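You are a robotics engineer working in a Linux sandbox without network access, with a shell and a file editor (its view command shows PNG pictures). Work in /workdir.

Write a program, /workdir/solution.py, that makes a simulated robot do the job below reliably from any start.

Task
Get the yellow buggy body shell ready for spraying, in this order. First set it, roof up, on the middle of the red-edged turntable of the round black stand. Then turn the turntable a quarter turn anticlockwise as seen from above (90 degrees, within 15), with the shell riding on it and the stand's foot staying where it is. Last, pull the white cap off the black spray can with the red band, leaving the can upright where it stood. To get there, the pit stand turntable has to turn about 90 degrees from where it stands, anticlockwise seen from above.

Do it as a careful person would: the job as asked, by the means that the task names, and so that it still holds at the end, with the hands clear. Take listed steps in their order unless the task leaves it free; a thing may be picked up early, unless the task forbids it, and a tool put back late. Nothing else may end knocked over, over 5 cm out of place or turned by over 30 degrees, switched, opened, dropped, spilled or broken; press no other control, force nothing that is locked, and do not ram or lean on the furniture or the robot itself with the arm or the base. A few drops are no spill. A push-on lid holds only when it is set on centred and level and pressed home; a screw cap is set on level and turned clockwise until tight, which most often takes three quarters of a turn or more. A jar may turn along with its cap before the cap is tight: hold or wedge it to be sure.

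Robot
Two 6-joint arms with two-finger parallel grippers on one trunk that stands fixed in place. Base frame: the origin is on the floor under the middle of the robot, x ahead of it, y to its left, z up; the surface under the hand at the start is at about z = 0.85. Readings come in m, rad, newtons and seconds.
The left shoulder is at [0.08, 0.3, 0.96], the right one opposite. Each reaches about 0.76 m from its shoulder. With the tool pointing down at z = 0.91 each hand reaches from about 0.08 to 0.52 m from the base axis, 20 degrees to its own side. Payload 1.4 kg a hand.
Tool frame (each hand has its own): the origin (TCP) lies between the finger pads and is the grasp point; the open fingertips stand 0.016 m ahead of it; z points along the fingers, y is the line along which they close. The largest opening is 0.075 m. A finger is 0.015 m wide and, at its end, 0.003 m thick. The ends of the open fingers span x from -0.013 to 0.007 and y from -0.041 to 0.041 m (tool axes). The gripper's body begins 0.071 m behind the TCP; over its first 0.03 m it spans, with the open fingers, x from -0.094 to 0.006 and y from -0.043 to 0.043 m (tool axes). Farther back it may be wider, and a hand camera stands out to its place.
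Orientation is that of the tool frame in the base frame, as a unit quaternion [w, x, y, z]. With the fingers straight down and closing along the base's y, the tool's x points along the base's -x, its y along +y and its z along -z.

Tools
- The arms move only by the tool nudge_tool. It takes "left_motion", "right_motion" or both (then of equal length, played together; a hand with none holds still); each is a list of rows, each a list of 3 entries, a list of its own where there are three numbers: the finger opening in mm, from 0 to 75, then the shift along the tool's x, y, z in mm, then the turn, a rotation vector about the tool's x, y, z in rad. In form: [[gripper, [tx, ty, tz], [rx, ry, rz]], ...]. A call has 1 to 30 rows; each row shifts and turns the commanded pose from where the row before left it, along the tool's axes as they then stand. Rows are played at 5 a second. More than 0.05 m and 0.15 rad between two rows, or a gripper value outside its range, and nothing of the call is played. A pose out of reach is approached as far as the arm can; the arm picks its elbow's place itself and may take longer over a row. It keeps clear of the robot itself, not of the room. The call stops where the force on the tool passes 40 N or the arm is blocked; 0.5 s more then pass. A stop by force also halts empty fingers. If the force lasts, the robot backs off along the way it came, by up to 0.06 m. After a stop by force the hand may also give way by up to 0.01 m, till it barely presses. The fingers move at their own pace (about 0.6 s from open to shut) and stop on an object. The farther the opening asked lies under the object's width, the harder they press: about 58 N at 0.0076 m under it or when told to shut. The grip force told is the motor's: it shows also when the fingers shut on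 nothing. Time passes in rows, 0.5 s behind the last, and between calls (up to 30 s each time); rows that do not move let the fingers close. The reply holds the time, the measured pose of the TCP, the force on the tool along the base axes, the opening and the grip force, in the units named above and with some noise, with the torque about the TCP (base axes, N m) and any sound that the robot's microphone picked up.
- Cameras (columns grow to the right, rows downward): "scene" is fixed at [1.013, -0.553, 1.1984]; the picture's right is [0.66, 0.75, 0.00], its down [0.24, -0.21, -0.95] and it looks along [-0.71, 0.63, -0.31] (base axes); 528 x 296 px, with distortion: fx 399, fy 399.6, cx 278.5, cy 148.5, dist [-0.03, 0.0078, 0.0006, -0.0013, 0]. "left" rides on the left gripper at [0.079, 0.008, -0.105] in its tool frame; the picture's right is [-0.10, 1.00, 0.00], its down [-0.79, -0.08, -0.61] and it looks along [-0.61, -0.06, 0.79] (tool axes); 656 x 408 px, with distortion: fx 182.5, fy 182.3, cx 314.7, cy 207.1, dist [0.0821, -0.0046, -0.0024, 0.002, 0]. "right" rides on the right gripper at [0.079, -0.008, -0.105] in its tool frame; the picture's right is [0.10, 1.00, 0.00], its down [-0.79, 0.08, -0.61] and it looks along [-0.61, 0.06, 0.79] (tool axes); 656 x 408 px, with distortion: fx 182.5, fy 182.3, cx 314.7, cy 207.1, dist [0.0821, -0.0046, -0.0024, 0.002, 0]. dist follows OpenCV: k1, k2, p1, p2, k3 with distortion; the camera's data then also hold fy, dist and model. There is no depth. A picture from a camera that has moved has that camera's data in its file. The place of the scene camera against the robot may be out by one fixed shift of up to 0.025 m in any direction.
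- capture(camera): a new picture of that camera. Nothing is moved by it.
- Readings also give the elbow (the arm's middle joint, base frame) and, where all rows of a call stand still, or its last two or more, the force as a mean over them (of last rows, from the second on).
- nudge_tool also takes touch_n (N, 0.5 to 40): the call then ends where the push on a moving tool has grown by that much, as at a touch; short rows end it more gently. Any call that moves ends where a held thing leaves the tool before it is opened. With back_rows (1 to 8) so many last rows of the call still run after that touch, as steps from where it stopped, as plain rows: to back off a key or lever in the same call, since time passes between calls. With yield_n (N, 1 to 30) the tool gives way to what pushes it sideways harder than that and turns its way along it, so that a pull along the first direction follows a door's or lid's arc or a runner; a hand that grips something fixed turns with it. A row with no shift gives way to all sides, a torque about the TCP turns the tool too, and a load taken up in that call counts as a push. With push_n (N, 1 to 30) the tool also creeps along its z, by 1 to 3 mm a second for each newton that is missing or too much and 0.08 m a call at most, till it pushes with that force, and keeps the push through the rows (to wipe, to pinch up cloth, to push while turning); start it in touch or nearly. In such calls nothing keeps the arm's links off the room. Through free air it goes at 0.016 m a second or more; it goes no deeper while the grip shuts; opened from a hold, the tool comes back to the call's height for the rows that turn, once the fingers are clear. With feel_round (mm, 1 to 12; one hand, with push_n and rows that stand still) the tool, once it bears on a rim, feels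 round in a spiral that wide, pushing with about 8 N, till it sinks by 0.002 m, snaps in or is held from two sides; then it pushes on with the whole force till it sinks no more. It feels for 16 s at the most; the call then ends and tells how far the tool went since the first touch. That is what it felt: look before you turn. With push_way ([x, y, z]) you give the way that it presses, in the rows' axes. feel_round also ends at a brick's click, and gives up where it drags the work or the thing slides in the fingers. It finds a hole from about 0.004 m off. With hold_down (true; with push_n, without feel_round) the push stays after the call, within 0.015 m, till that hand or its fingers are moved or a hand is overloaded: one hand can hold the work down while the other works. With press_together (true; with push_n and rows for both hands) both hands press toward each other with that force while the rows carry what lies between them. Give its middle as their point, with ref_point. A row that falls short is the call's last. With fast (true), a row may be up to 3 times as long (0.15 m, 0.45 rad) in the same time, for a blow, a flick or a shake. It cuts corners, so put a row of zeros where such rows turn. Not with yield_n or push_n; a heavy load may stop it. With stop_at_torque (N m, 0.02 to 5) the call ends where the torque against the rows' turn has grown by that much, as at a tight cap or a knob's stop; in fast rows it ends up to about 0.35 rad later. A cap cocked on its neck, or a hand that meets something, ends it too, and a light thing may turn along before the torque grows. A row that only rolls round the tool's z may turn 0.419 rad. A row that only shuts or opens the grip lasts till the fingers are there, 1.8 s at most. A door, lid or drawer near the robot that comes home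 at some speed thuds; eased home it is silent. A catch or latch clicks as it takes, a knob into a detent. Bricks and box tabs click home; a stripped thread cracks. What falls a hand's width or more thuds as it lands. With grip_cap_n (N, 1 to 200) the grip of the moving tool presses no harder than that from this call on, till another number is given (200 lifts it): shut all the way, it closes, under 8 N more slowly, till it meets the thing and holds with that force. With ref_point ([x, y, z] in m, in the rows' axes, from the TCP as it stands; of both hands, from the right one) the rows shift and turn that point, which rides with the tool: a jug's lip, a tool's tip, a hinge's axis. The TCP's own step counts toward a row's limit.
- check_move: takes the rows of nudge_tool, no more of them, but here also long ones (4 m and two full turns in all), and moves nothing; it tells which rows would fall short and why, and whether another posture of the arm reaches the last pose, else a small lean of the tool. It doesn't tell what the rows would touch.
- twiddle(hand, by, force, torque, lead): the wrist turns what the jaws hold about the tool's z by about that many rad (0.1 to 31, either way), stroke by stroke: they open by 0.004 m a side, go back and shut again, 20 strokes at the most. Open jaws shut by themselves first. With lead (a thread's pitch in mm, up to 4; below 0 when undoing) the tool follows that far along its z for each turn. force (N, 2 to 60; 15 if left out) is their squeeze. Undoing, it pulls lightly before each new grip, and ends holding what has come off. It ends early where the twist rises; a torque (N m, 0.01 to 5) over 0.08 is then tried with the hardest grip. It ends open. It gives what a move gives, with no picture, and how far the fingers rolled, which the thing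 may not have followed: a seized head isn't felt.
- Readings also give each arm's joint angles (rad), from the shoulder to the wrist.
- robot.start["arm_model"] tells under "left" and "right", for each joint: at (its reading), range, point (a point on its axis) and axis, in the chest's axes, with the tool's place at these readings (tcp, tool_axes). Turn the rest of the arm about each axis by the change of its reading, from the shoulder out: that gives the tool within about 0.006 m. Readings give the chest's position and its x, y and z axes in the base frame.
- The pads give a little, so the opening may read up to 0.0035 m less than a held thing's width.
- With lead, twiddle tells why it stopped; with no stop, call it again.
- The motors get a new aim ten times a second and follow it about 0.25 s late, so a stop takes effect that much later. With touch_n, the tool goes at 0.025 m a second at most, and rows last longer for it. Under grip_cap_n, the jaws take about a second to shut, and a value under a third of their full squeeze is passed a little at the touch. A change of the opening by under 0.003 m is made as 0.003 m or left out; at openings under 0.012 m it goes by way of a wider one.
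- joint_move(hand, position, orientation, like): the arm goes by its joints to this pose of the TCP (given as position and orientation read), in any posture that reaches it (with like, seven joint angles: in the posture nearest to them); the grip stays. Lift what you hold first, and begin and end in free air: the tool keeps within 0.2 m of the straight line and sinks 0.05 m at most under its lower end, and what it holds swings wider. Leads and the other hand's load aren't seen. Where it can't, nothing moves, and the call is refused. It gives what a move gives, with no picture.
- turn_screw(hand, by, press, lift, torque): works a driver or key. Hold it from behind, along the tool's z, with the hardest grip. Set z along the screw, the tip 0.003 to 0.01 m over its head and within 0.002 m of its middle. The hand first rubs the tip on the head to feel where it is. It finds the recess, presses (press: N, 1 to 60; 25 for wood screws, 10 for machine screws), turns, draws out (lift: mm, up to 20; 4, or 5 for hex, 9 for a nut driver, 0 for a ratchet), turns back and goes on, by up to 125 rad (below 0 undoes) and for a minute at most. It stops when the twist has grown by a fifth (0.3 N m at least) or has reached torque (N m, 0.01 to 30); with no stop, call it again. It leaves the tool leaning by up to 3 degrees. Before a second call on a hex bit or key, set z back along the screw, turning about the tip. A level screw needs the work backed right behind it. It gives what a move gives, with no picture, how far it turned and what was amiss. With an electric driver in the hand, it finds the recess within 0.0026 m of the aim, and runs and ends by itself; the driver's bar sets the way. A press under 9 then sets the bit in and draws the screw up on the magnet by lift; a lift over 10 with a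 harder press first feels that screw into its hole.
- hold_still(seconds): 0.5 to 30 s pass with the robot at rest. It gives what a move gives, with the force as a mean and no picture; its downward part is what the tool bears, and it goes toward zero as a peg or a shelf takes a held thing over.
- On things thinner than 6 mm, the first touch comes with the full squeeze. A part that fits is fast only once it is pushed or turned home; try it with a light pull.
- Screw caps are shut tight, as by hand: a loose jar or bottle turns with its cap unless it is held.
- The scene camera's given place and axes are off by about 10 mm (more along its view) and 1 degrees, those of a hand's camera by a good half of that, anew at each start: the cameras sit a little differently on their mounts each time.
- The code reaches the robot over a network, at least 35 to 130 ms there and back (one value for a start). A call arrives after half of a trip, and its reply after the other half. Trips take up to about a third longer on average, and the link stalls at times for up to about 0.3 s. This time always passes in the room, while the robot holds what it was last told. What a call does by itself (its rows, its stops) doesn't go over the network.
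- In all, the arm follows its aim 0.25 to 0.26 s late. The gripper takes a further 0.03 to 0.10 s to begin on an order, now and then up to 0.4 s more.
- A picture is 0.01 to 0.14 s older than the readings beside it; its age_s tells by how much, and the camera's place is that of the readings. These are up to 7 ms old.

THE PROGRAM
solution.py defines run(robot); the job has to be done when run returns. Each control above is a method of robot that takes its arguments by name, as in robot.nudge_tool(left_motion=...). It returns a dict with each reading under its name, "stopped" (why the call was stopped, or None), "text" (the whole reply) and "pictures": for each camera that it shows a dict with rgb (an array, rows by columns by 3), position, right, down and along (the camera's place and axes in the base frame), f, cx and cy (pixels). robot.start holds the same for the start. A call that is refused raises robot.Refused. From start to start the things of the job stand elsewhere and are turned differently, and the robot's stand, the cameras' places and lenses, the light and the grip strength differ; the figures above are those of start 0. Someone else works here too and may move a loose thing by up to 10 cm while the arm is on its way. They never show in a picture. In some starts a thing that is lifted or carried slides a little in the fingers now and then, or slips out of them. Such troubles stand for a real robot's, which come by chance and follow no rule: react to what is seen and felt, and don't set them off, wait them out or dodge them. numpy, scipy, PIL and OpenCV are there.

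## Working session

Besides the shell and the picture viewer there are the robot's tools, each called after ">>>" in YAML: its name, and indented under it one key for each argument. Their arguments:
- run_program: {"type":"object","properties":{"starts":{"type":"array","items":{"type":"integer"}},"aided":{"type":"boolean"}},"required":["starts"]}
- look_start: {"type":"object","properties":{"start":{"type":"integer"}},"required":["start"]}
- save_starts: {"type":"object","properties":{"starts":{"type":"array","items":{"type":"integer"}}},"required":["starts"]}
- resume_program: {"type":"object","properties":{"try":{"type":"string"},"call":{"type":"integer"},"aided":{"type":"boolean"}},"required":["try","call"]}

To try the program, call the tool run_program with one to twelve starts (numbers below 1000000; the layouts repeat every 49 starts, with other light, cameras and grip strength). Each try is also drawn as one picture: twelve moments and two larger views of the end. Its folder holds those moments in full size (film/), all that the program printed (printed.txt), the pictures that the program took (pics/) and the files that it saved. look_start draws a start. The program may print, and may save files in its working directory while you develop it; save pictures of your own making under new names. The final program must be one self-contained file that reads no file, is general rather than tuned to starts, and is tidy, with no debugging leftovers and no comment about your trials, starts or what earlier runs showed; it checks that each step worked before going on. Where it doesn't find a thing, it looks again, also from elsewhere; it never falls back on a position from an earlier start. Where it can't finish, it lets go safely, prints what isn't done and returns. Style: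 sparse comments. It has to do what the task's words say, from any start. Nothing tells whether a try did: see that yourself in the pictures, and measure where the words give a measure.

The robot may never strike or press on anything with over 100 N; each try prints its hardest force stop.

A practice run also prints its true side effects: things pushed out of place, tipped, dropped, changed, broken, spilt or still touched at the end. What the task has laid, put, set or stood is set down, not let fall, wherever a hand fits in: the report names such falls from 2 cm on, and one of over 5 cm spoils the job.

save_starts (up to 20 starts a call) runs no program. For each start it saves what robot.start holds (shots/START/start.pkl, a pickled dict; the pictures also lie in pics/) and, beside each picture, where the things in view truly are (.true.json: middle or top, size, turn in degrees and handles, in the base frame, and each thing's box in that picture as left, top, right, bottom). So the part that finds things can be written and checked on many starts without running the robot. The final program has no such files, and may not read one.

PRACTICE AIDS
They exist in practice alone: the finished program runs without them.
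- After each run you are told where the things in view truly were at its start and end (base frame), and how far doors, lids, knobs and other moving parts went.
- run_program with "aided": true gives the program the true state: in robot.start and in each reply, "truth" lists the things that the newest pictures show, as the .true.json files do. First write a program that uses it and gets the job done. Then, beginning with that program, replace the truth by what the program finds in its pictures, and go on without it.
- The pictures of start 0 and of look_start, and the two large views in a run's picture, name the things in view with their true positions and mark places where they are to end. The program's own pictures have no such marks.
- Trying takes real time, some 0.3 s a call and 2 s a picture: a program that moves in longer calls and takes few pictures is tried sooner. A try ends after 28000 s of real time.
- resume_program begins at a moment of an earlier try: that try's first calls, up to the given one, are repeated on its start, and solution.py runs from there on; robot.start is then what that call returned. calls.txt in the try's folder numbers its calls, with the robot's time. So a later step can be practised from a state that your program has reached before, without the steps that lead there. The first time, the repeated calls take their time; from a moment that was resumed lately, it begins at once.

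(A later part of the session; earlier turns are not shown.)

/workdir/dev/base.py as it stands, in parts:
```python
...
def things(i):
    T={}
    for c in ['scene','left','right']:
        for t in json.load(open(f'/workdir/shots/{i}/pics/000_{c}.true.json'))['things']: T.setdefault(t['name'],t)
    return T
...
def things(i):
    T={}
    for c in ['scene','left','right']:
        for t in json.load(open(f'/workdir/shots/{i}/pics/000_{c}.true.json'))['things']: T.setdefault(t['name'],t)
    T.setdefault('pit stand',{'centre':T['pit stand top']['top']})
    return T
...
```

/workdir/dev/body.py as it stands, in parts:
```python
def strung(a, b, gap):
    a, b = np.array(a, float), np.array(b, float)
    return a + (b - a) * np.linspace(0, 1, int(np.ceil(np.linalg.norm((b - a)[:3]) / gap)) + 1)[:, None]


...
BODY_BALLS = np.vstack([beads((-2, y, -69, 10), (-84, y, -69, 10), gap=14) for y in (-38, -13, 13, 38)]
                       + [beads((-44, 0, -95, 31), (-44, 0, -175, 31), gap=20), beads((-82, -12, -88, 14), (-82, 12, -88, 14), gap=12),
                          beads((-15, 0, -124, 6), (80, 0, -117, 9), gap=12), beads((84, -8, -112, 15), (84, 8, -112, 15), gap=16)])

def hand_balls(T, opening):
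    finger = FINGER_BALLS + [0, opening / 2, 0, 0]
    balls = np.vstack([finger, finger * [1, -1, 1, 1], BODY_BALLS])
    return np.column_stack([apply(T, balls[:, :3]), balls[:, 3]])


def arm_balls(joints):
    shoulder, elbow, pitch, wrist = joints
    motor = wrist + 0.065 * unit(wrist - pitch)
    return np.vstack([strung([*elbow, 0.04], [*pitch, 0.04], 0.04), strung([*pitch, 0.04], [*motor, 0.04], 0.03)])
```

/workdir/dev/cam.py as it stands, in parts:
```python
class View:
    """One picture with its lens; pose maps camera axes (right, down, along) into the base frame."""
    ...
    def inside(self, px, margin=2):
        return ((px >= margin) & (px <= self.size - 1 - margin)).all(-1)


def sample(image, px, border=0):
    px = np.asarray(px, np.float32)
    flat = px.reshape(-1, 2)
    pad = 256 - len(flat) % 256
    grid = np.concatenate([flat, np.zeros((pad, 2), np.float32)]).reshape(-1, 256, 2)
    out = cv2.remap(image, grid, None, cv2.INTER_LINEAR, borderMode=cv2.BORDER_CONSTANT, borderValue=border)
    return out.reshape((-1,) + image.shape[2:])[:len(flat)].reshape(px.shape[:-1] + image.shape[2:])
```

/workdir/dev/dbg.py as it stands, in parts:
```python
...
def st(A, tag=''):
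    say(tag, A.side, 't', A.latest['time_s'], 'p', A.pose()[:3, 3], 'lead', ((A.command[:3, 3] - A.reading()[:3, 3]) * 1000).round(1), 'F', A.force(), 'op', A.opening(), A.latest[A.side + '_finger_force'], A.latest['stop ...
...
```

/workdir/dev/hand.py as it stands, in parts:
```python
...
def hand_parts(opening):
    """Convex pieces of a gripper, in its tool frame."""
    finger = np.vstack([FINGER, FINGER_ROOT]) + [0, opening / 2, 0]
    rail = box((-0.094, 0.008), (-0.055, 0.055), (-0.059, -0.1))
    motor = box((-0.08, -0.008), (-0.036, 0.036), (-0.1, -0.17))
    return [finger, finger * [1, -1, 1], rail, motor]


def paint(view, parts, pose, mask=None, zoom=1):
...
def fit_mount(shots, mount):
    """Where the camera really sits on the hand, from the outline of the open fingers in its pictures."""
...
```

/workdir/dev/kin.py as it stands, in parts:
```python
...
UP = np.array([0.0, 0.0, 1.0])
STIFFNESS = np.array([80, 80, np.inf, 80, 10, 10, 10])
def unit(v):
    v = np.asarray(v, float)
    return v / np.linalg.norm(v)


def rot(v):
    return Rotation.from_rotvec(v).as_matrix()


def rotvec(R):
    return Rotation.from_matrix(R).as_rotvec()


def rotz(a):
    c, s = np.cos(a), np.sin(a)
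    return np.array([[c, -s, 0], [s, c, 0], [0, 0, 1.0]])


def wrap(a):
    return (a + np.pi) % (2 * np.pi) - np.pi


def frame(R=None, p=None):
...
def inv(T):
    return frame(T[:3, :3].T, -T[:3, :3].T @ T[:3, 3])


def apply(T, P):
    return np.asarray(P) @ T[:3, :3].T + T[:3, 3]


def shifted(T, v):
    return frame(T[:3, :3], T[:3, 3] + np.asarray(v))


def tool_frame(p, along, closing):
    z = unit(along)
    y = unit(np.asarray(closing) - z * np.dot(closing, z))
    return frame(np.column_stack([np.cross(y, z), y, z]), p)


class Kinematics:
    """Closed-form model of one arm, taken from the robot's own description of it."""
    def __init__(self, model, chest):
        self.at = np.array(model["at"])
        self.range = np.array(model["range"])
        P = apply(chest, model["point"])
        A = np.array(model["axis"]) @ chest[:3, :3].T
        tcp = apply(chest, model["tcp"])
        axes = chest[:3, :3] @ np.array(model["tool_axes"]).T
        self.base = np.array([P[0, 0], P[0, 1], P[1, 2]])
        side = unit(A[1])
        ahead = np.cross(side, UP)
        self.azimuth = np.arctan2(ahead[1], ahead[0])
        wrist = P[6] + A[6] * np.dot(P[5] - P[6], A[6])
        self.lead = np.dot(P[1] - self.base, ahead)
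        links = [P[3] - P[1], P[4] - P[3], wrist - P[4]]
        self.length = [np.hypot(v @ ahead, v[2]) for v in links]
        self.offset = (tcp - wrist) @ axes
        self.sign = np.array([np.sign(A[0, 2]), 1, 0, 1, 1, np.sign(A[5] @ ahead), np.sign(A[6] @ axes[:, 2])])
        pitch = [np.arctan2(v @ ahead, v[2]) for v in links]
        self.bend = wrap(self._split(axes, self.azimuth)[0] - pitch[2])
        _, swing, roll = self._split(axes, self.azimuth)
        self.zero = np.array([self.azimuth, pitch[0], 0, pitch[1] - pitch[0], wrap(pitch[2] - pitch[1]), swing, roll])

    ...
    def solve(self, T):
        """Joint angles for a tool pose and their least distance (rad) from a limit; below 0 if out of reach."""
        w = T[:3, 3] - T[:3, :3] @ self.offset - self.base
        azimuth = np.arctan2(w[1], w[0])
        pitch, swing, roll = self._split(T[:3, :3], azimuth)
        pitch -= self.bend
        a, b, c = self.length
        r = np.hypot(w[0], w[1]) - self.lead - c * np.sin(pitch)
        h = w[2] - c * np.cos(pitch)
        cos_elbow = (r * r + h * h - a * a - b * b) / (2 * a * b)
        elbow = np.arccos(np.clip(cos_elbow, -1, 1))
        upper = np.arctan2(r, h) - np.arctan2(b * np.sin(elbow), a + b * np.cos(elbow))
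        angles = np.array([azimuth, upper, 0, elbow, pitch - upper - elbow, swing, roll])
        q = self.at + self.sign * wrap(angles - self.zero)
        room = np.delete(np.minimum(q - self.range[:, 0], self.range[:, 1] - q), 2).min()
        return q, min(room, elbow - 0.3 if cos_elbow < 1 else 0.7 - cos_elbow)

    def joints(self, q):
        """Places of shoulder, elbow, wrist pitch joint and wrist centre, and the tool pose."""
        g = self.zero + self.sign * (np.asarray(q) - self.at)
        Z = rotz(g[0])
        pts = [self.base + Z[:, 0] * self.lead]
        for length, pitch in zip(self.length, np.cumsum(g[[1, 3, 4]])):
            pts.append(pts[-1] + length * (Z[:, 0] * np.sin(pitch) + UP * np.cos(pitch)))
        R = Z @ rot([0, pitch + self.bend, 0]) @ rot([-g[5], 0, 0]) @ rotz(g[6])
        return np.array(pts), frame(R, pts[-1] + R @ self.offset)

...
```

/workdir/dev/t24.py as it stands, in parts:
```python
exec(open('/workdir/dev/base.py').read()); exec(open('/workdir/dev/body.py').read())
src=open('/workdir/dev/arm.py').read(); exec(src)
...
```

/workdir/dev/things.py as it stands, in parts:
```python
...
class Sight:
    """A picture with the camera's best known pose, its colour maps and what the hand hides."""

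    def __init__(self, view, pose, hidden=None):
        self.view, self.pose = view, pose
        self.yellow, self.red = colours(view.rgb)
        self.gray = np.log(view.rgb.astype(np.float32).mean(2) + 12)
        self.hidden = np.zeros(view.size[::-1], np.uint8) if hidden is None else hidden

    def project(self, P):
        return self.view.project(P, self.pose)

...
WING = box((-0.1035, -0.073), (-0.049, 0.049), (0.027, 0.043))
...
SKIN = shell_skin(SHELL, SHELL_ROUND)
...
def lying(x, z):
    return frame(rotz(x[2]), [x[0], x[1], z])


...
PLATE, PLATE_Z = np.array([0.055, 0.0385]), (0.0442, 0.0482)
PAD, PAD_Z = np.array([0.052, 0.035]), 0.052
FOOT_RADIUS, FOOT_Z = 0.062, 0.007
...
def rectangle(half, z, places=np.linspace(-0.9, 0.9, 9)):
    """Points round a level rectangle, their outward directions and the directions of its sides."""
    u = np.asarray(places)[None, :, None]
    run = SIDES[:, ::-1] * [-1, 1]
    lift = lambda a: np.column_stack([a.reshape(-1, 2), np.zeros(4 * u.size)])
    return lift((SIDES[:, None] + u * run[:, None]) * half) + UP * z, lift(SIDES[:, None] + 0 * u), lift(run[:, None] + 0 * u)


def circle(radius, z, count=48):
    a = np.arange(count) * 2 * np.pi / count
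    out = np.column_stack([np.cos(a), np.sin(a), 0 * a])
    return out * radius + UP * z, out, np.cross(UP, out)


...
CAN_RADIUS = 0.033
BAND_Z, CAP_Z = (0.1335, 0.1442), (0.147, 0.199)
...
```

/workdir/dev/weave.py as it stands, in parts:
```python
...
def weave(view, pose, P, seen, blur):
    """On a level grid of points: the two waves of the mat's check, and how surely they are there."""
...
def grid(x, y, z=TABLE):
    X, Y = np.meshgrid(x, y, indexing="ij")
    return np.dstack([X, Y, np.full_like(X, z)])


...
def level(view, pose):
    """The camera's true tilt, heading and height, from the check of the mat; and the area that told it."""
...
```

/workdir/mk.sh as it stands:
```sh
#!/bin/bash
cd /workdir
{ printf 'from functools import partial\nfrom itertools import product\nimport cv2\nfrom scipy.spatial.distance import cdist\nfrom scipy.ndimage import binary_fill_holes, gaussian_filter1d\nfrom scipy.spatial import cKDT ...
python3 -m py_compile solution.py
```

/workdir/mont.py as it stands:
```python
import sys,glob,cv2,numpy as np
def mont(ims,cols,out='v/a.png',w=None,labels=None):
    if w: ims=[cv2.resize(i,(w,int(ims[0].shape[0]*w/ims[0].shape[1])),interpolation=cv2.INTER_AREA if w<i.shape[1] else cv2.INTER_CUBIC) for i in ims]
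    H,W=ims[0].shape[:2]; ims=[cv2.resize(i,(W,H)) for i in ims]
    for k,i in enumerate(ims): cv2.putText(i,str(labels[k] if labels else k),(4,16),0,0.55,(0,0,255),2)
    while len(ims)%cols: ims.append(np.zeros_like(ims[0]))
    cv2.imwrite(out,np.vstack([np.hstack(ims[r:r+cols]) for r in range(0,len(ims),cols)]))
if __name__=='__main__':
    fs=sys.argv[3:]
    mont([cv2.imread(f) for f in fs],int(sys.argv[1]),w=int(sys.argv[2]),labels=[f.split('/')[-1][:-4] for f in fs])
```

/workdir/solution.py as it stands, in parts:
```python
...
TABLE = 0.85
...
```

View /workdir/v/a.png

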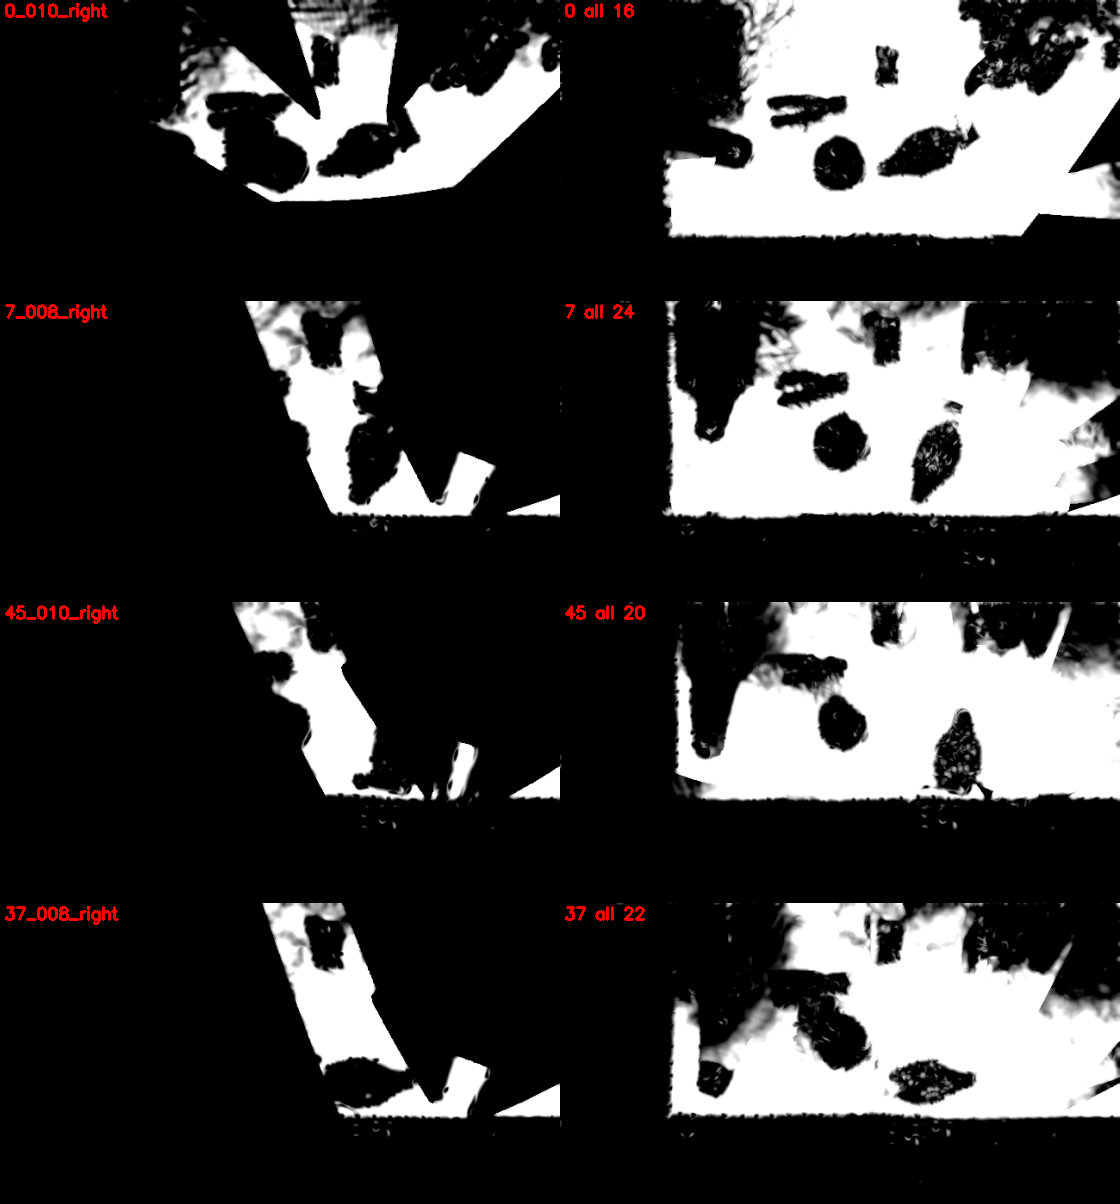

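```bash
cd /workdir; cat > dev/arm.py <<'EOF'
class Failed(Exception):
    pass


def read_pose(reply, side):
    w, x, y, z = reply[side + "_orientation"]
    return frame(Rotation.from_quat([x, y, z, w]).as_matrix(), reply[side + "_position"])


def between(A, B, u):
    return frame(A[:3, :3] @ rot(u * rotvec(A[:3, :3].T @ B[:3, :3])), A[:3, 3] + u * (B[:3, 3] - A[:3, 3]))


def apart(A, B):
    return np.linalg.norm(A[:3, 3] - B[:3, 3]), np.linalg.norm(rotvec(A[:3, :3].T @ B[:3, :3]))


def spaced(A, B, step, turn):
    d, a = apart(A, B)
    n = max(1, int(np.ceil(max(d / step, a / turn) - 1e-6)))
    return [between(A, B, i / n) for i in range(1, n + 1)]


def aim(p, tilt, heading):
    """Tool pose at p, leaning outward from straight down by tilt toward heading."""
    s, c = np.sin(tilt), np.cos(tilt)
    return frame(rotz(heading) @ np.array([[-c, 0, s], [0, 1, 0], [-s, 0, -c]]), p)


def backed(T, distance):
    return shifted(T, -distance * T[:3, 2])


def raised(T, height):
    return shifted(T, height * UP)


class Arm:
    """One arm. Its poses are true ones: the readings, put right by what its camera last saw of the mat."""

    def __init__(self, robot, side, latest):
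        self.robot, self.side, self.latest, self.other = robot, side, latest, None
        start = robot.start
        self.kin = Kinematics(start["arm_model"][side], frame(np.array(start["chest axes"]).T, start["chest position"]))
        self.command = self.reading()
        self.grip = min(75.0, 1000 * self.opening() + 1)
        self.turn_error, self.shift_error = np.eye(3), np.zeros(3)
        self.lens = View(start["pictures"][side])
        self.given_mount = inv(self.reading()) @ self.lens.pose
        self.shots = []
        self.sight(self.lens)

    def reading(self):
        return read_pose(self.latest, self.side)

    def opening(self):
        return self.latest[self.side + "_opening"]

    def force(self):
        return np.array(self.latest[self.side + "_force"])

    def pose(self):
        T = self.reading()
        return frame(self.turn_error @ T[:3, :3], T[:3, 3] + self.shift_error)

    def as_read(self, T):
        return frame(self.turn_error.T @ T[:3, :3], T[:3, 3] - self.shift_error)

    def as_true(self, T):
        return frame(self.turn_error @ T[:3, :3], T[:3, 3] + self.shift_error)

    def room(self, T):
        return self.kin.solve(self.as_read(T))[1]

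    def outward(self, p):
        return np.arctan2(*(p - self.kin.base)[1::-1])

    def balls(self, T, opening):
        return np.vstack([hand_balls(T, opening), arm_balls(self.kin.links(self.kin.solve(self.as_read(T))[0])[0] + self.shift_error)])

    def hidden(self, opening):
        return cv2.dilate(paint(self.lens, hand_parts(opening), self.mount), np.ones((7, 7)))

    def sight(self, view, calibrate=True):
        if calibrate and len(self.shots) < 6:
            self.shots.append((view, self.opening()))
            self.mount = fit_mount(self.shots, self.given_mount)[0]
        camera, area = level(view, self.pose() @ self.mount)
        if area > 0.02:
            T, R = camera @ inv(self.mount), self.reading()
            self.turn_error, self.shift_error[2] = T[:3, :3] @ R[:3, :3].T, T[2, 3] - R[2, 3]
        return Sight(view, self.pose() @ self.mount, self.hidden(self.opening()), area > 0.02)

    def look(self, calibrate=False):
        return self.sight(View(self.robot.capture(camera=self.side)["pictures"][self.side]), calibrate)

    def send(self, commands, step=0.02, turn=0.08, rest=0, **options):
        """Moves the commanded pose through these poses; gives the reason if the arm was stopped."""
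        poses = [self.command]
        for T in commands:
            poses += spaced(poses[-1], T, step, turn)
        steps = [inv(A) @ B for A, B in zip(poses, poses[1:])] + [np.eye(4)] * rest
        rows = [[float(self.grip), (1000 * D[:3, 3]).tolist(), rotvec(D[:3, :3]).tolist()] for D in steps]
        self.command = poses[-1]
        for i in range(0, len(rows), 30):
            self.latest.update(self.robot.nudge_tool(**{self.side + "_motion": rows[i:i + 30]}, **options))
            if self.latest["stopped"]:
                self.command, self.other.command = self.reading(), self.other.reading()
                break
        return self.latest["stopped"]

    def go(self, *path, **options):
        return self.send([self.as_read(T) for T in path], **options)

    def push_on(self, *path, **options):
        """Like go, but keeps the lead that the command has over the hand, as soft joints need."""
        R = self.reading()
        lead_p, lead_R = self.command[:3, 3] - R[:3, 3], self.command[:3, :3] @ R[:3, :3].T
        return self.send([frame(lead_R @ G[:3, :3], G[:3, 3] + lead_p) for G in map(self.as_read, path)], **options)

    def settle(self, T, within=0.0015, tries=4):
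        for _ in range(tries):
            d, a = apart(self.pose(), T)
            if d < within and a < 0.02 or self.push_on(T, step=0.008):
                break
        return apart(self.pose(), T)[0]

    def fingers(self, width, rest=2, **options):
        self.grip = width
        self.send([], rest=rest, **options)
        return self.opening()
EOF
python3 - <<'EOF'
s=open('/workdir/dev/kin.py').read()
old=s[s.index('    def joints(self, q):'):]
new='''    def links(self, q):
        """Places of shoulder, elbow, wrist pitch joint and wrist centre, and the joints' plain angles."""
        g = self.zero + self.sign * (np.asarray(q) - self.at)
        ahead, pitch = rotz(g[0])[:, 0], np.cumsum(g[[1, 3, 4]])[:, None]
        steps = self.length[:, None] * (ahead * np.sin(pitch) + UP * np.cos(pitch))
        return np.cumsum([self.base + ahead * self.lead, *steps], axis=0), g

    def tool(self, q):
        places, g = self.links(q)
        R = rotz(g[0]) @ rot([0, g[[1, 3, 4]].sum() + self.bend, 0]) @ rot([-g[5], 0, 0]) @ rotz(g[6])
        return frame(R, places[-1] + R @ self.offset)

    def bearing(self, T, force):
        """The pose to command so that the soft joints rest at T and exert this force there."""
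        q = self.solve(T)[0]
        lever = np.array([self.tool(q + e * 1e-5)[:3, 3] - self.tool(q)[:3, 3] for e in np.eye(7)]) / 1e-5
        return self.tool(q + lever @ force / STIFFNESS) @ inv(self.tool(q)) @ T
'''
s=s.replace(old,new).replace("self.length = [np.hypot(v @ ahead, v[2]) for v in links]","self.length = np.array([np.hypot(v @ ahead, v[2]) for v in links])")
s=s.replace("return q, min(room, elbow - 0.3 if","return q, min(room, 5 * (np.hypot(w[0], w[1]) - 0.16), elbow - 0.3 if")
s=s.replace('''def tool_frame(p, along, closing):
    z = unit(along)
    y = unit(np.asarray(closing) - z * np.dot(closing, z))
    return frame(np.column_stack([np.cross(y, z), y, z]), p)
''','''def yaw(T):
    return np.arctan2(T[1, 0], T[0, 0])


def across(A, B):
    return np.hypot(*(A[:2, 3] - B[:2, 3]))
''')
open('/workdir/dev/kin.py','w').write(s)
s=open('/workdir/dev/things.py').read()
s=s.replace('''    def __init__(self, view, pose, hidden=None):
        self.view, self.pose = view, pose
''','''    def __init__(self, view, pose, hidden=None, levelled=False):
        self.view, self.pose, self.levelled = view, pose, levelled
''')
open('/workdir/dev/things.py','w').write(s)
s=open('/workdir/dev/body.py').read()
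s=s.replace('''    shoulder, elbow, pitch, wrist = joints
    motor = wrist + 0.065 * unit(wrist - pitch)
    return np.vstack([strung([*elbow, 0.04], [*pitch, 0.04], 0.04), strung([*pitch, 0.04], [*motor, 0.04], 0.03)])''','''    _, elbow, pitch, wrist = joints
    motor = wrist + 0.065 * unit(wrist - pitch)
    u = np.linspace(0, 1, 7)[:, None]
    return np.column_stack([np.vstack([elbow + (pitch - elbow) * u, pitch + (motor - pitch) * u]), np.full(14, 0.04)])''')
s=s.replace('''    balls = np.vstack([finger, finger * [1, -1, 1, 1], BODY_BALLS])
    return np.column_stack([apply(T, balls[:, :3]), balls[:, 3]])''','''    return moved(T, np.vstack([finger, finger * [1, -1, 1, 1], BODY_BALLS]))''')
s=s.replace('def hand_balls','''def moved(T, balls):
    return np.column_stack([apply(T, balls[:, :3]), balls[:, 3]])


def hand_balls''')
open('/workdir/dev/body.py','w').write(s)
EOF
cat > dev/bench.py <<'EOF'
CAP_HEIGHT = CAP_Z[1] - CAP_Z[0]
WING_POINTS = np.array(list(product(np.linspace(-0.1035, -0.073, 5), np.linspace(-0.049, 0.049, 15), (0.027, 0.035, 0.043))))
SHELL_TREE = cKDTree(np.vstack([SKIN.reshape(-1, 3), WING_POINTS]))
OUTLINES = {
    "shell": np.vstack([SKIN[0, ::3, ::24].reshape(-1, 3), SKIN[1, ::6, 12], WING_POINTS[WING_POINTS[:, 2] != 0.035][::3], WING]),
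    "stand": np.vstack([circle(FOOT_RADIUS, 0, 16)[0], rectangle(PLATE, PAD_Z, [-1, 0, 1])[0]]),
    "can": np.vstack([circle(CAN_RADIUS, z, 12)[0] for z in np.linspace(0, CAP_Z[1], 6)]),
    "cap": np.vstack([circle(CAN_RADIUS, z, 16)[0] for z in (0, CAP_HEIGHT)])}


def beyond(*overshoots):
    """Signed distance from a solid, given how far points lie beyond each of its bounds."""
    d = np.array(overshoots)
    return np.sqrt((np.maximum(d, 0) ** 2).sum(0)) + np.minimum(d.max(0), 0)


def from_post(P, radius, top):
    return beyond(np.hypot(P[..., 0], P[..., 1]) - radius, P[..., 2] - top)


def from_plate(P):
    return beyond(abs(P[..., 0]) - PLATE[0], abs(P[..., 1]) - PLATE[1], abs(P[..., 2] - PAD_Z + 0.005) - 0.005)


def from_foot(P):
    return np.minimum(from_post(P, FOOT_RADIUS, 0.012), from_post(P, 0.022, PLATE_Z[0]))


def from_shell(P):
    d = beyond(abs(P[:, 0]) - 0.104, abs(P[:, 1]) - 0.05, abs(P[:, 2] - 0.023) - 0.023)
    near = d < 0.045
    d[near] = SHELL_TREE.query(P[near])[0]
    return d


SHAPES = {"shell": from_shell, "stand": lambda P: np.minimum(from_foot(P), from_plate(P)), "foot": from_foot,
          "can": partial(from_post, radius=CAN_RADIUS, top=CAP_Z[1]), "cap": partial(from_post, radius=CAN_RADIUS, top=CAP_HEIGHT)}


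def outline(name, T):
    P = apply(T, OUTLINES[name])
    return np.column_stack([P, np.zeros(len(P))])


def ball_gap(A, B):
    return (cdist(A[:, :3], B[:, :3]) - A[:, 3:] - B[:, 3]).min()


class Bench:
    """What is known of the bench: the poses of the things on it and where its mat lies bare."""

    def __init__(self):
        self.things = {}
        self.x, self.y = np.arange(0.2, 0.9, CELL), np.arange(-0.75, 0.65, CELL)
        self.cells = grid(self.x, self.y)
        self.bare = np.zeros(self.cells.shape[:2], bool)
        self.left_end = 0.3

    def note(self, sight, keep=True):
        if not sight.levelled:
            return
        shown = sample(sight.hidden, sight.project(self.cells)) == 0
        bare = weave(sight.view, sight.pose, self.cells, shown, 0.006)[1] > 0.8
        bare = cv2.morphologyEx(bare.astype(np.uint8), cv2.MORPH_OPEN, np.ones((7, 7))) > 0
        self.left_end = self.y[bare.any(0)].max(initial=self.left_end)
        if keep:
            self.bare |= bare

    def footprint(self, name, T, margin):
        """Cells of the mat under a thing, with a margin."""
        px = (apply(T, OUTLINES[name])[:, 1::-1] - [self.y[0], self.x[0]]) / CELL
        mask = cv2.fillConvexPoly(np.zeros(self.bare.shape, np.uint8), cv2.convexHull(px.round().astype(np.int32)), 1)
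        return cv2.distanceTransform(1 - mask, cv2.DIST_L2, 3) * CELL <= margin

    def free_depth(self, *lifted):
        """Gives a function for how deep points lie within free mat; the places of the lifted things count as free."""
        free = self.bare.copy()
        for name in lifted:
            free |= self.footprint(name, self.things[name], 0.016)
        for name in self.things.keys() - set(lifted):
            free &= ~self.footprint(name, self.things[name], 0)
        free = cv2.morphologyEx(free.astype(np.uint8), cv2.MORPH_CLOSE, np.ones((3, 3)))
        depth = cv2.distanceTransform(np.pad(free[1:-1, 1:-1], 1), cv2.DIST_L2, 3) * CELL
        return lambda P: sample(depth, (P[..., 1::-1] - [self.y[0], self.x[0]]) / CELL)

    def things_gap(self, balls, **changes):
        """Least distance of the balls from the things; changes give other poses for some, or None to leave them out."""
        return min([(SHAPES[name](apply(inv(T), balls[:, :3])) - balls[:, 3]).min()
                    for name, T in {**self.things, **changes}.items() if T is not None], default=1.0)

    def gap(self, balls, **changes):
        """The same with the bench top and the wall beyond the bench's left end."""
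        bounds = np.minimum(balls[:, 2] - TABLE, self.left_end + WALL_SPACE - balls[:, 1])
        return min((bounds - balls[:, 3]).min(), self.things_gap(balls, **changes))
EOF
sed -i '1i WALL_SPACE = 0.21' dev/bench.py
cat > dev/plan.py <<'EOF'
OPEN = 0.075
ASIDE = [(0, 0), (0.04, 0), (0.04, 0.05), (0.09, 0.02), (0.09, 0.1), (0.03, 0.16), (0.15, 0.08), (0.15, 0.2), (0.22, 0.16)]


def leg(arm, A, B):
    """Poses from A to B: on the straight line if that is within reach, or else joint by joint."""
    path = spaced(A, B, 0.025, 0.1)
    least = min(0, arm.room(A), arm.room(B))
    if min(map(arm.room, path)) < least - 1e-6:
        a, b = (arm.kin.solve(arm.as_read(T))[0] for T in (A, B))
        path = [arm.as_true(arm.kin.tool(a + (b - a) * u)) for u in np.linspace(0, 1, 2 * len(path) + 1)[1:-1]] + [B]
    return path


def route(bench, arm, goal, load=None, margin=0.025):
    """The shortest of some ways to the goal that keeps the arm and its load (name, pose in the hand) clear."""
    start, other = arm.pose(), arm.other.balls(arm.other.pose(), arm.other.opening())

    def gap(T):
        balls = arm.balls(T, arm.opening())
        if load:
            balls = np.vstack([balls, outline(load[0], T @ load[1])])
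        return min(bench.gap(balls, **({load[0]: None} if load else {})), ball_gap(balls, other))

    def aside(T, up, back):
        return shifted(T, up * UP - back * rotz(arm.outward(T[:3, 3]))[:, 0])

    def length(A, B):
        return np.dot(apart(A, B), [1, 0.08])

    ends = [(T, gap(T) - 0.003) for T in (start, goal)]
    slack = lambda T: gap(T) - min(margin, *(g + 0.25 * length(T, E) for E, g in ends))
    outs, ins = ([E] + [T for T in (aside(E, *a) for a in ASIDE[1:]) if arm.room(T) > 0.02 and slack(T) > -0.01] for E in (start, goal))
    best = (-np.inf, None)
    for A, B in sorted(product(outs, ins), key=lambda v: length(start, v[0]) + length(*v) + length(v[1], goal)):
        path = leg(arm, start, A) + leg(arm, A, B) + leg(arm, B, goal)
        worst = 0
        for T in path:
            worst = min(worst, slack(T))
            if worst <= best[0]:
                break
        best = max(best, (worst, path), key=lambda t: t[0])
        if worst >= 0:
            break
    if best[0] < -0.012:
        raise Failed(f"the {arm.side} arm finds no free way")
    return best[1]


def vantages(bench, arm, names, heading=None, tilt=0.7):
    """Poses from which the hand's camera has the whole of these things in view, best first."""
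    P = np.vstack([apply(bench.things[name], OUTLINES[name]) for name in names])
    centre, hidden = (P.max(0) + P.min(0)) / 2, arm.hidden(OPEN)
    outward = arm.outward(centre)
    other = arm.other.balls(arm.other.pose(), OPEN)
    found = []
    for side, lean, dip in product(np.radians(range(-60, 61, 20)), (0.3, 0.5, 0.7, 0.9, 1.1), (0.2, 0.3, 0.4)):
        T = aim(np.zeros(3), lean, outward + side)
        for far in (0.2, 0.225, 0.25, 0.28, 0.32, 0.37, 0.43):
            V = shifted(T, centre - far * aim(centre, lean + dip, outward + side)[:3, 2] - apply(T, arm.mount[:3, 3]))
            px = arm.lens.project(P, V @ arm.mount)
            if not arm.lens.inside(px, 16).all() or sample(hidden, px).mean() > 0.03 or arm.room(V) < 0.1:
                continue
            balls, eye = arm.balls(V, OPEN), apply(V, arm.mount[:3, 3])
            lines = np.vstack([strung([*eye, 0], [*p, 0], 0.03) for p in P[::5]])
            if min(bench.gap(balls), ball_gap(balls, other)) > 0.035 and eye[2] > TABLE + 0.11:
                blocked = bench.things_gap(lines, **dict.fromkeys(names)) < 0.005
                off = abs(side if heading is None else wrap(outward + side - heading))
                found.append((far + 0.06 * off + 0.05 * abs(lean - tilt) + 0.15 * blocked, V))
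                break
    return [V for _, V in sorted(found, key=lambda t: t[0])]


# The shut fingers where they cross the turntable's edge: distance ahead of the TCP and half thickness.
BLADE = np.array([[0.0115, 0.002], [0.006, 0.002], [0, 0.002], [-0.006, 0.003], [-0.012, 0.005]])
PUSH_Z = TABLE + 0.046


def pushing(P, corner, way, tilt, heading, slack=0.0):
    """Pose of the shut hand that touches the turntable P by a corner, so as to turn it this way round."""
    long_side = corner[0] * corner[1] * way < 0
    a = np.arctan2(corner[1], corner[0]) + yaw(P) - way * np.radians(np.arange(0, 45, 0.5))
    ahead = rotz(heading)[:, 0]
    tcp = P[:3, 3] * [1, 1, 0] + UP * PUSH_Z - BLADE[0, 0] * ahead
    tcp = tcp + ((0.059 if long_side else 0.0635) + slack) * np.column_stack([np.cos(a), np.sin(a), 0 * a])
    free = (from_plate(apply(inv(P), tcp[:, None] + BLADE[:, :1] * ahead)) - BLADE[:, 1]).min(1) >= min(slack, 0.007)
    return aim(tcp[free.argmax()], tilt, heading) if free.any() else None


def plan_push(bench, arm, P, S, angle):
    """Cost and poses of the best push that turns the turntable P, with the shell S on it, by this angle."""
    way, riding = np.sign(angle), inv(P) @ S
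    stages = [P @ frame(rotz(a)) for a in np.linspace(0, angle, int(abs(angle) / 0.27) + 2)]
    headings = arm.outward(P[:3, 3]) + np.radians(np.arange(-75, 76, 15))
    swerve = abs(headings[:, None] - headings)
    swerve = np.where(swerve < 0.3, 0.3 * swerve, np.inf)
    best = (np.inf, None)
    for corner, tilt in product(product([-PLATE[0], PLATE[0]], [-PLATE[1], PLATE[1]]), (0.55, 0.75, 0.95)):
        if from_shell(apply(inv(riding), [[*corner, PAD_Z]]))[0] < 0.007:
            continue

        def price(T, Q, reach=0.02):
            if T is None or arm.room(T) < reach:
                return np.inf
            gap = bench.gap(arm.balls(T, 0), stand=None, foot=Q, shell=Q @ riding)
            return np.exp(2 - gap / 0.004) + 0.1 / (1 + 10 * arm.room(T)) if gap > 0.002 else np.inf

        entry = [pushing(P, corner, way, tilt, h, 0.008) for h in headings]
        total = np.array([price(T, P) + (0 if T is None else price(raised(T, 0.05), P, 0)) for T in entry])
        total += 0 if corner[0] * corner[1] * way < 0 else 4
        paths = [[T] for T in entry]
        for k, Q in enumerate(stages):
            turning = total + (swerve if k else np.where(swerve == 0, 0, np.inf))
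            total, before = turning.min(1), turning.argmin(1)
            poses = [pushing(Q, corner, way, tilt, h) if t < best[0] else None for h, t in zip(headings, total)]
            total = total + [price(T, Q) for T in poses]
            paths = [paths[i] + [T] for i, T in zip(before, poses)]
        leave = [pushing(Q, corner, way, tilt, h, 0.01) if t < best[0] else None for h, t in zip(headings, total)]
        total = total + [price(T, Q) + (0 if T is None else price(raised(T, 0.05), Q, 0)) for T in leave]
        if total.min() < best[0]:
            best = (total.min(), paths[total.argmin()] + [leave[total.argmin()]])
    return best


def shell_hold(tilt, heading):
    return aim([-0.012, 0, 0.044], tilt, heading)


def grip_margin(bench, arm, G, lift, **changes):
    """How well the open hand can come down to G and go up again: the less of its clearance and its reach."""
    path = (G, raised(G, lift / 2), raised(G, lift))
    room = min(map(arm.room, path))
    return room if room < 0 else min(0.1 * room, *(bench.gap(arm.balls(T, OPEN), **changes) for T in path))


def shell_holds(bench, arm, S, skew=0.0):
    """The holds by the cabin that the hand can take on the shell where it lies."""
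    lift = max(0.045, TABLE + PAD_Z + 0.025 - S[2, 3])
    holds = [(tilt, shell_hold(tilt, end + skew)) for tilt in np.arange(0.15, 1.06, 0.1) for end in (0, np.pi)]
    return [(tilt, H) for tilt, H in holds if grip_margin(bench, arm, S @ H, lift, shell=S) > 0.003]


def resting_places(bench, arm, P, angle):
    """Poses for the shell on the turntable P from which it can be turned by this angle, each with a cost."""
    places = []
    for a in np.radians(np.arange(5, 360, 10)):
        S = P @ lying([0, 0, a], PAD_Z)
        swept = np.vstack([outline("shell", S @ frame(rotz(b))) for b in np.linspace(-0.1, angle + 0.12, 14)])
        gap = bench.things_gap(swept, shell=None, stand=None)
        if gap > 0.006:
            cost = plan_push(bench, arm, P, S, angle)[0] + np.exp(4 - gap / 0.005)
            places += [(cost, S)] if np.isfinite(cost) else []
    return places


def plan_carry(bench, arm, S, places):
    """The hold on the shell and its pose on the turntable, or None if no one hold serves for both places."""
    best = (np.inf, None)
    for (tilt, H), (cost, D) in product(shell_holds(bench, arm, S), places):
        cost += 3 * (tilt - 0.7) ** 2 + 0.2 * abs(wrap(yaw(D) - yaw(S)))
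        if cost < best[0]:
            margin = grip_margin(bench, arm, D @ H, 0.04, shell=D)
            cost += 0.15 / min(arm.room(S @ H), arm.room(D @ H)) + np.exp(2 - margin / 0.003) if margin > 0.003 else np.inf
            best = min(best, (cost, (H, D)), key=lambda t: t[0])
    return best[1]
EOF
sed -i 's/for _f in \[.*\]:/for _f in ["kin","cam","weave","edges","hand","body","things","arm","bench","plan"]:/' dev/base.py
sed -i 's/things arm dbg/things arm bench plan dbg/' mk.sh
cat >> dev/base.py <<'EOF'
class Fake:
    def __init__(s,i): s.start=start(i)
def world(i):
    r=Fake(i); latest=dict(r.start); L=Arm(r,'left',latest); R=Arm(r,'right',latest); L.other,R.other=R,L
    for A in (L,R): A.turn_error=np.eye(3); A.shift_error=np.zeros(3)
    t=things(i); B=Bench(); st=t['pit stand']['centre']
    B.things['stand']=lying([*st[:2],0],TABLE); B.things['can']=lying([*t['red spray paint can']['centre'][:2],0],TABLE)
    B.things['shell']=lying([*t['buggy body shell']['centre'][:2],np.radians(t['buggy body shell']['yaw']-90)],TABLE); B.left_end=st[1]+.39
    return B,L,R
EOF
cat > dev/t34.py <<'EOF'
exec(open('dev/base.py').read())
deg=lambda a:int(round(np.degrees(a)))
for i in map(int,sys.argv[1:]):
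    B,L,R=world(i); t0=time.time(); P=B.things['stand']
    pl=resting_places(B,R,P,np.pi/2); t1=time.time()
    c=plan_carry(B,R,B.things['shell'],pl)
    line=f"{i} {t1-t0:.1f}s {time.time()-t1:.1f}s "+' '.join(f'{deg(yaw(S))}:{k:.1f}' for k,S in pl)
    if c:
        H,D=c; k,path=plan_push(B,R,P,D,np.pi/2)
        line+=f"\n     -> tilt {deg(np.arccos(-H[2,2]))} end {deg(np.arctan2(H[1,2],H[0,2]))} D {deg(yaw(D))} push tilt {deg(np.arccos(-path[0][2,2]))} heads {[deg(np.arctan2(T[1,2],T[0,2])) for T in path]}"
    else: line+=f'\n     -> NONE holds {[round(t,2) for t,_ in shell_holds(B,R,B.things["shell"])]}'
    print(line,flush=True)
EOF
python3 dev/t34.py 0 2 4 17 18 19 21 35 41
```

```text
0 6.1s 0.0s 25:17.5 35:9.1 45:6.8 55:6.7 65:8.5 75:9.0 85:12.8 95:10.4 105:7.2 115:6.4 125:6.4 135:7.0 145:7.3 155:8.7 165:10.7 175:22.1 -175:13.8 -165:10.0 -155:8.2 -145:7.2 -135:6.6 -125:7.8 -115:11.6 -105:8.9 -95:7.5 -85:7.0 -75:6.5 -65:6.4 -55:7.0 -45:9.6
     -> tilt 43 end 180 D -135 push tilt 54 heads [-16, -16, -16, -1, 14, 29, 44, 44, 44]
2 5.2s 0.0s 25:17.8 35:9.1 45:6.7 55:6.6 65:8.7 75:8.9 85:13.1 95:10.5 105:7.2 115:6.4 125:6.4 135:7.0 145:7.3 155:8.8 165:10.8 175:22.0 -175:13.9 -165:9.9 -155:8.3 -145:7.2 -135:6.6 -125:7.7 -115:11.7 -105:8.8 -95:7.5 -85:7.0 -75:6.5 -65:6.4 -55:6.9 -45:13.6
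     -> tilt 49 end 180 D -135 push tilt 54 heads [-12, -12, -12, -12, 3, 18, 33, 48, 48]
4 5.4s 0.0s 25:17.7 35:9.1 45:6.8 55:6.7 65:8.5 75:9.1 85:13.1 95:10.4 105:7.2 115:6.4 125:6.4 135:7.0 145:7.3 155:8.7 165:10.9 175:22.5 -175:13.9 -165:10.0 -155:8.2 -145:7.2 -135:6.6 -125:7.9 -115:11.6 -105:8.9 -95:7.5 -85:7.0 -75:6.5 -65:6.4 -55:7.6
     -> tilt 49 end 180 D -135 push tilt 54 heads [-19, -19, -19, -4, 11, 26, 41, 41, 41]
17 0.7s 0.0s 135:21.4 145:9.0 155:10.2
     -> NONE holds [np.float64(0.45), np.float64(0.55), np.float64(0.65), np.float64(0.75), np.float64(0.85), np.float64(0.95), np.float64(1.05)]
18 1.4s 0.0s 95:10.9 105:7.4 115:6.8 125:7.9 135:9.4 145:9.1 -115:12.1 -105:9.2 -95:7.9 -85:7.2
     -> NONE holds [np.float64(0.95), np.float64(1.05)]
19 0.6s 0.0s 105:20.3 115:7.3
     -> NONE holds [np.float64(0.35), np.float64(0.45), np.float64(0.55), np.float64(0.65), np.float64(0.75), np.float64(0.85), np.float64(0.95), np.float64(1.05)]
21 2.5s 0.0s 35:27.8 45:15.5 55:14.1 65:15.6 75:16.6 85:20.6 95:14.2 105:11.0 115:10.3 125:10.1 135:10.2 145:7.9 155:9.0 165:17.6
     -> NONE holds []
35 0.4s 0.0s 135:9.2 145:16.4
     -> NONE holds [np.float64(0.85), np.float64(0.95), np.float64(1.05)]
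41 2.3s 0.0s 25:26.5 35:16.5 45:14.5 55:14.3 65:16.4 75:16.5 85:21.1 95:18.2 105:14.7 115:13.9 125:10.0 135:7.5 145:9.7
     -> NONE holds [np.float64(1.05)]
```

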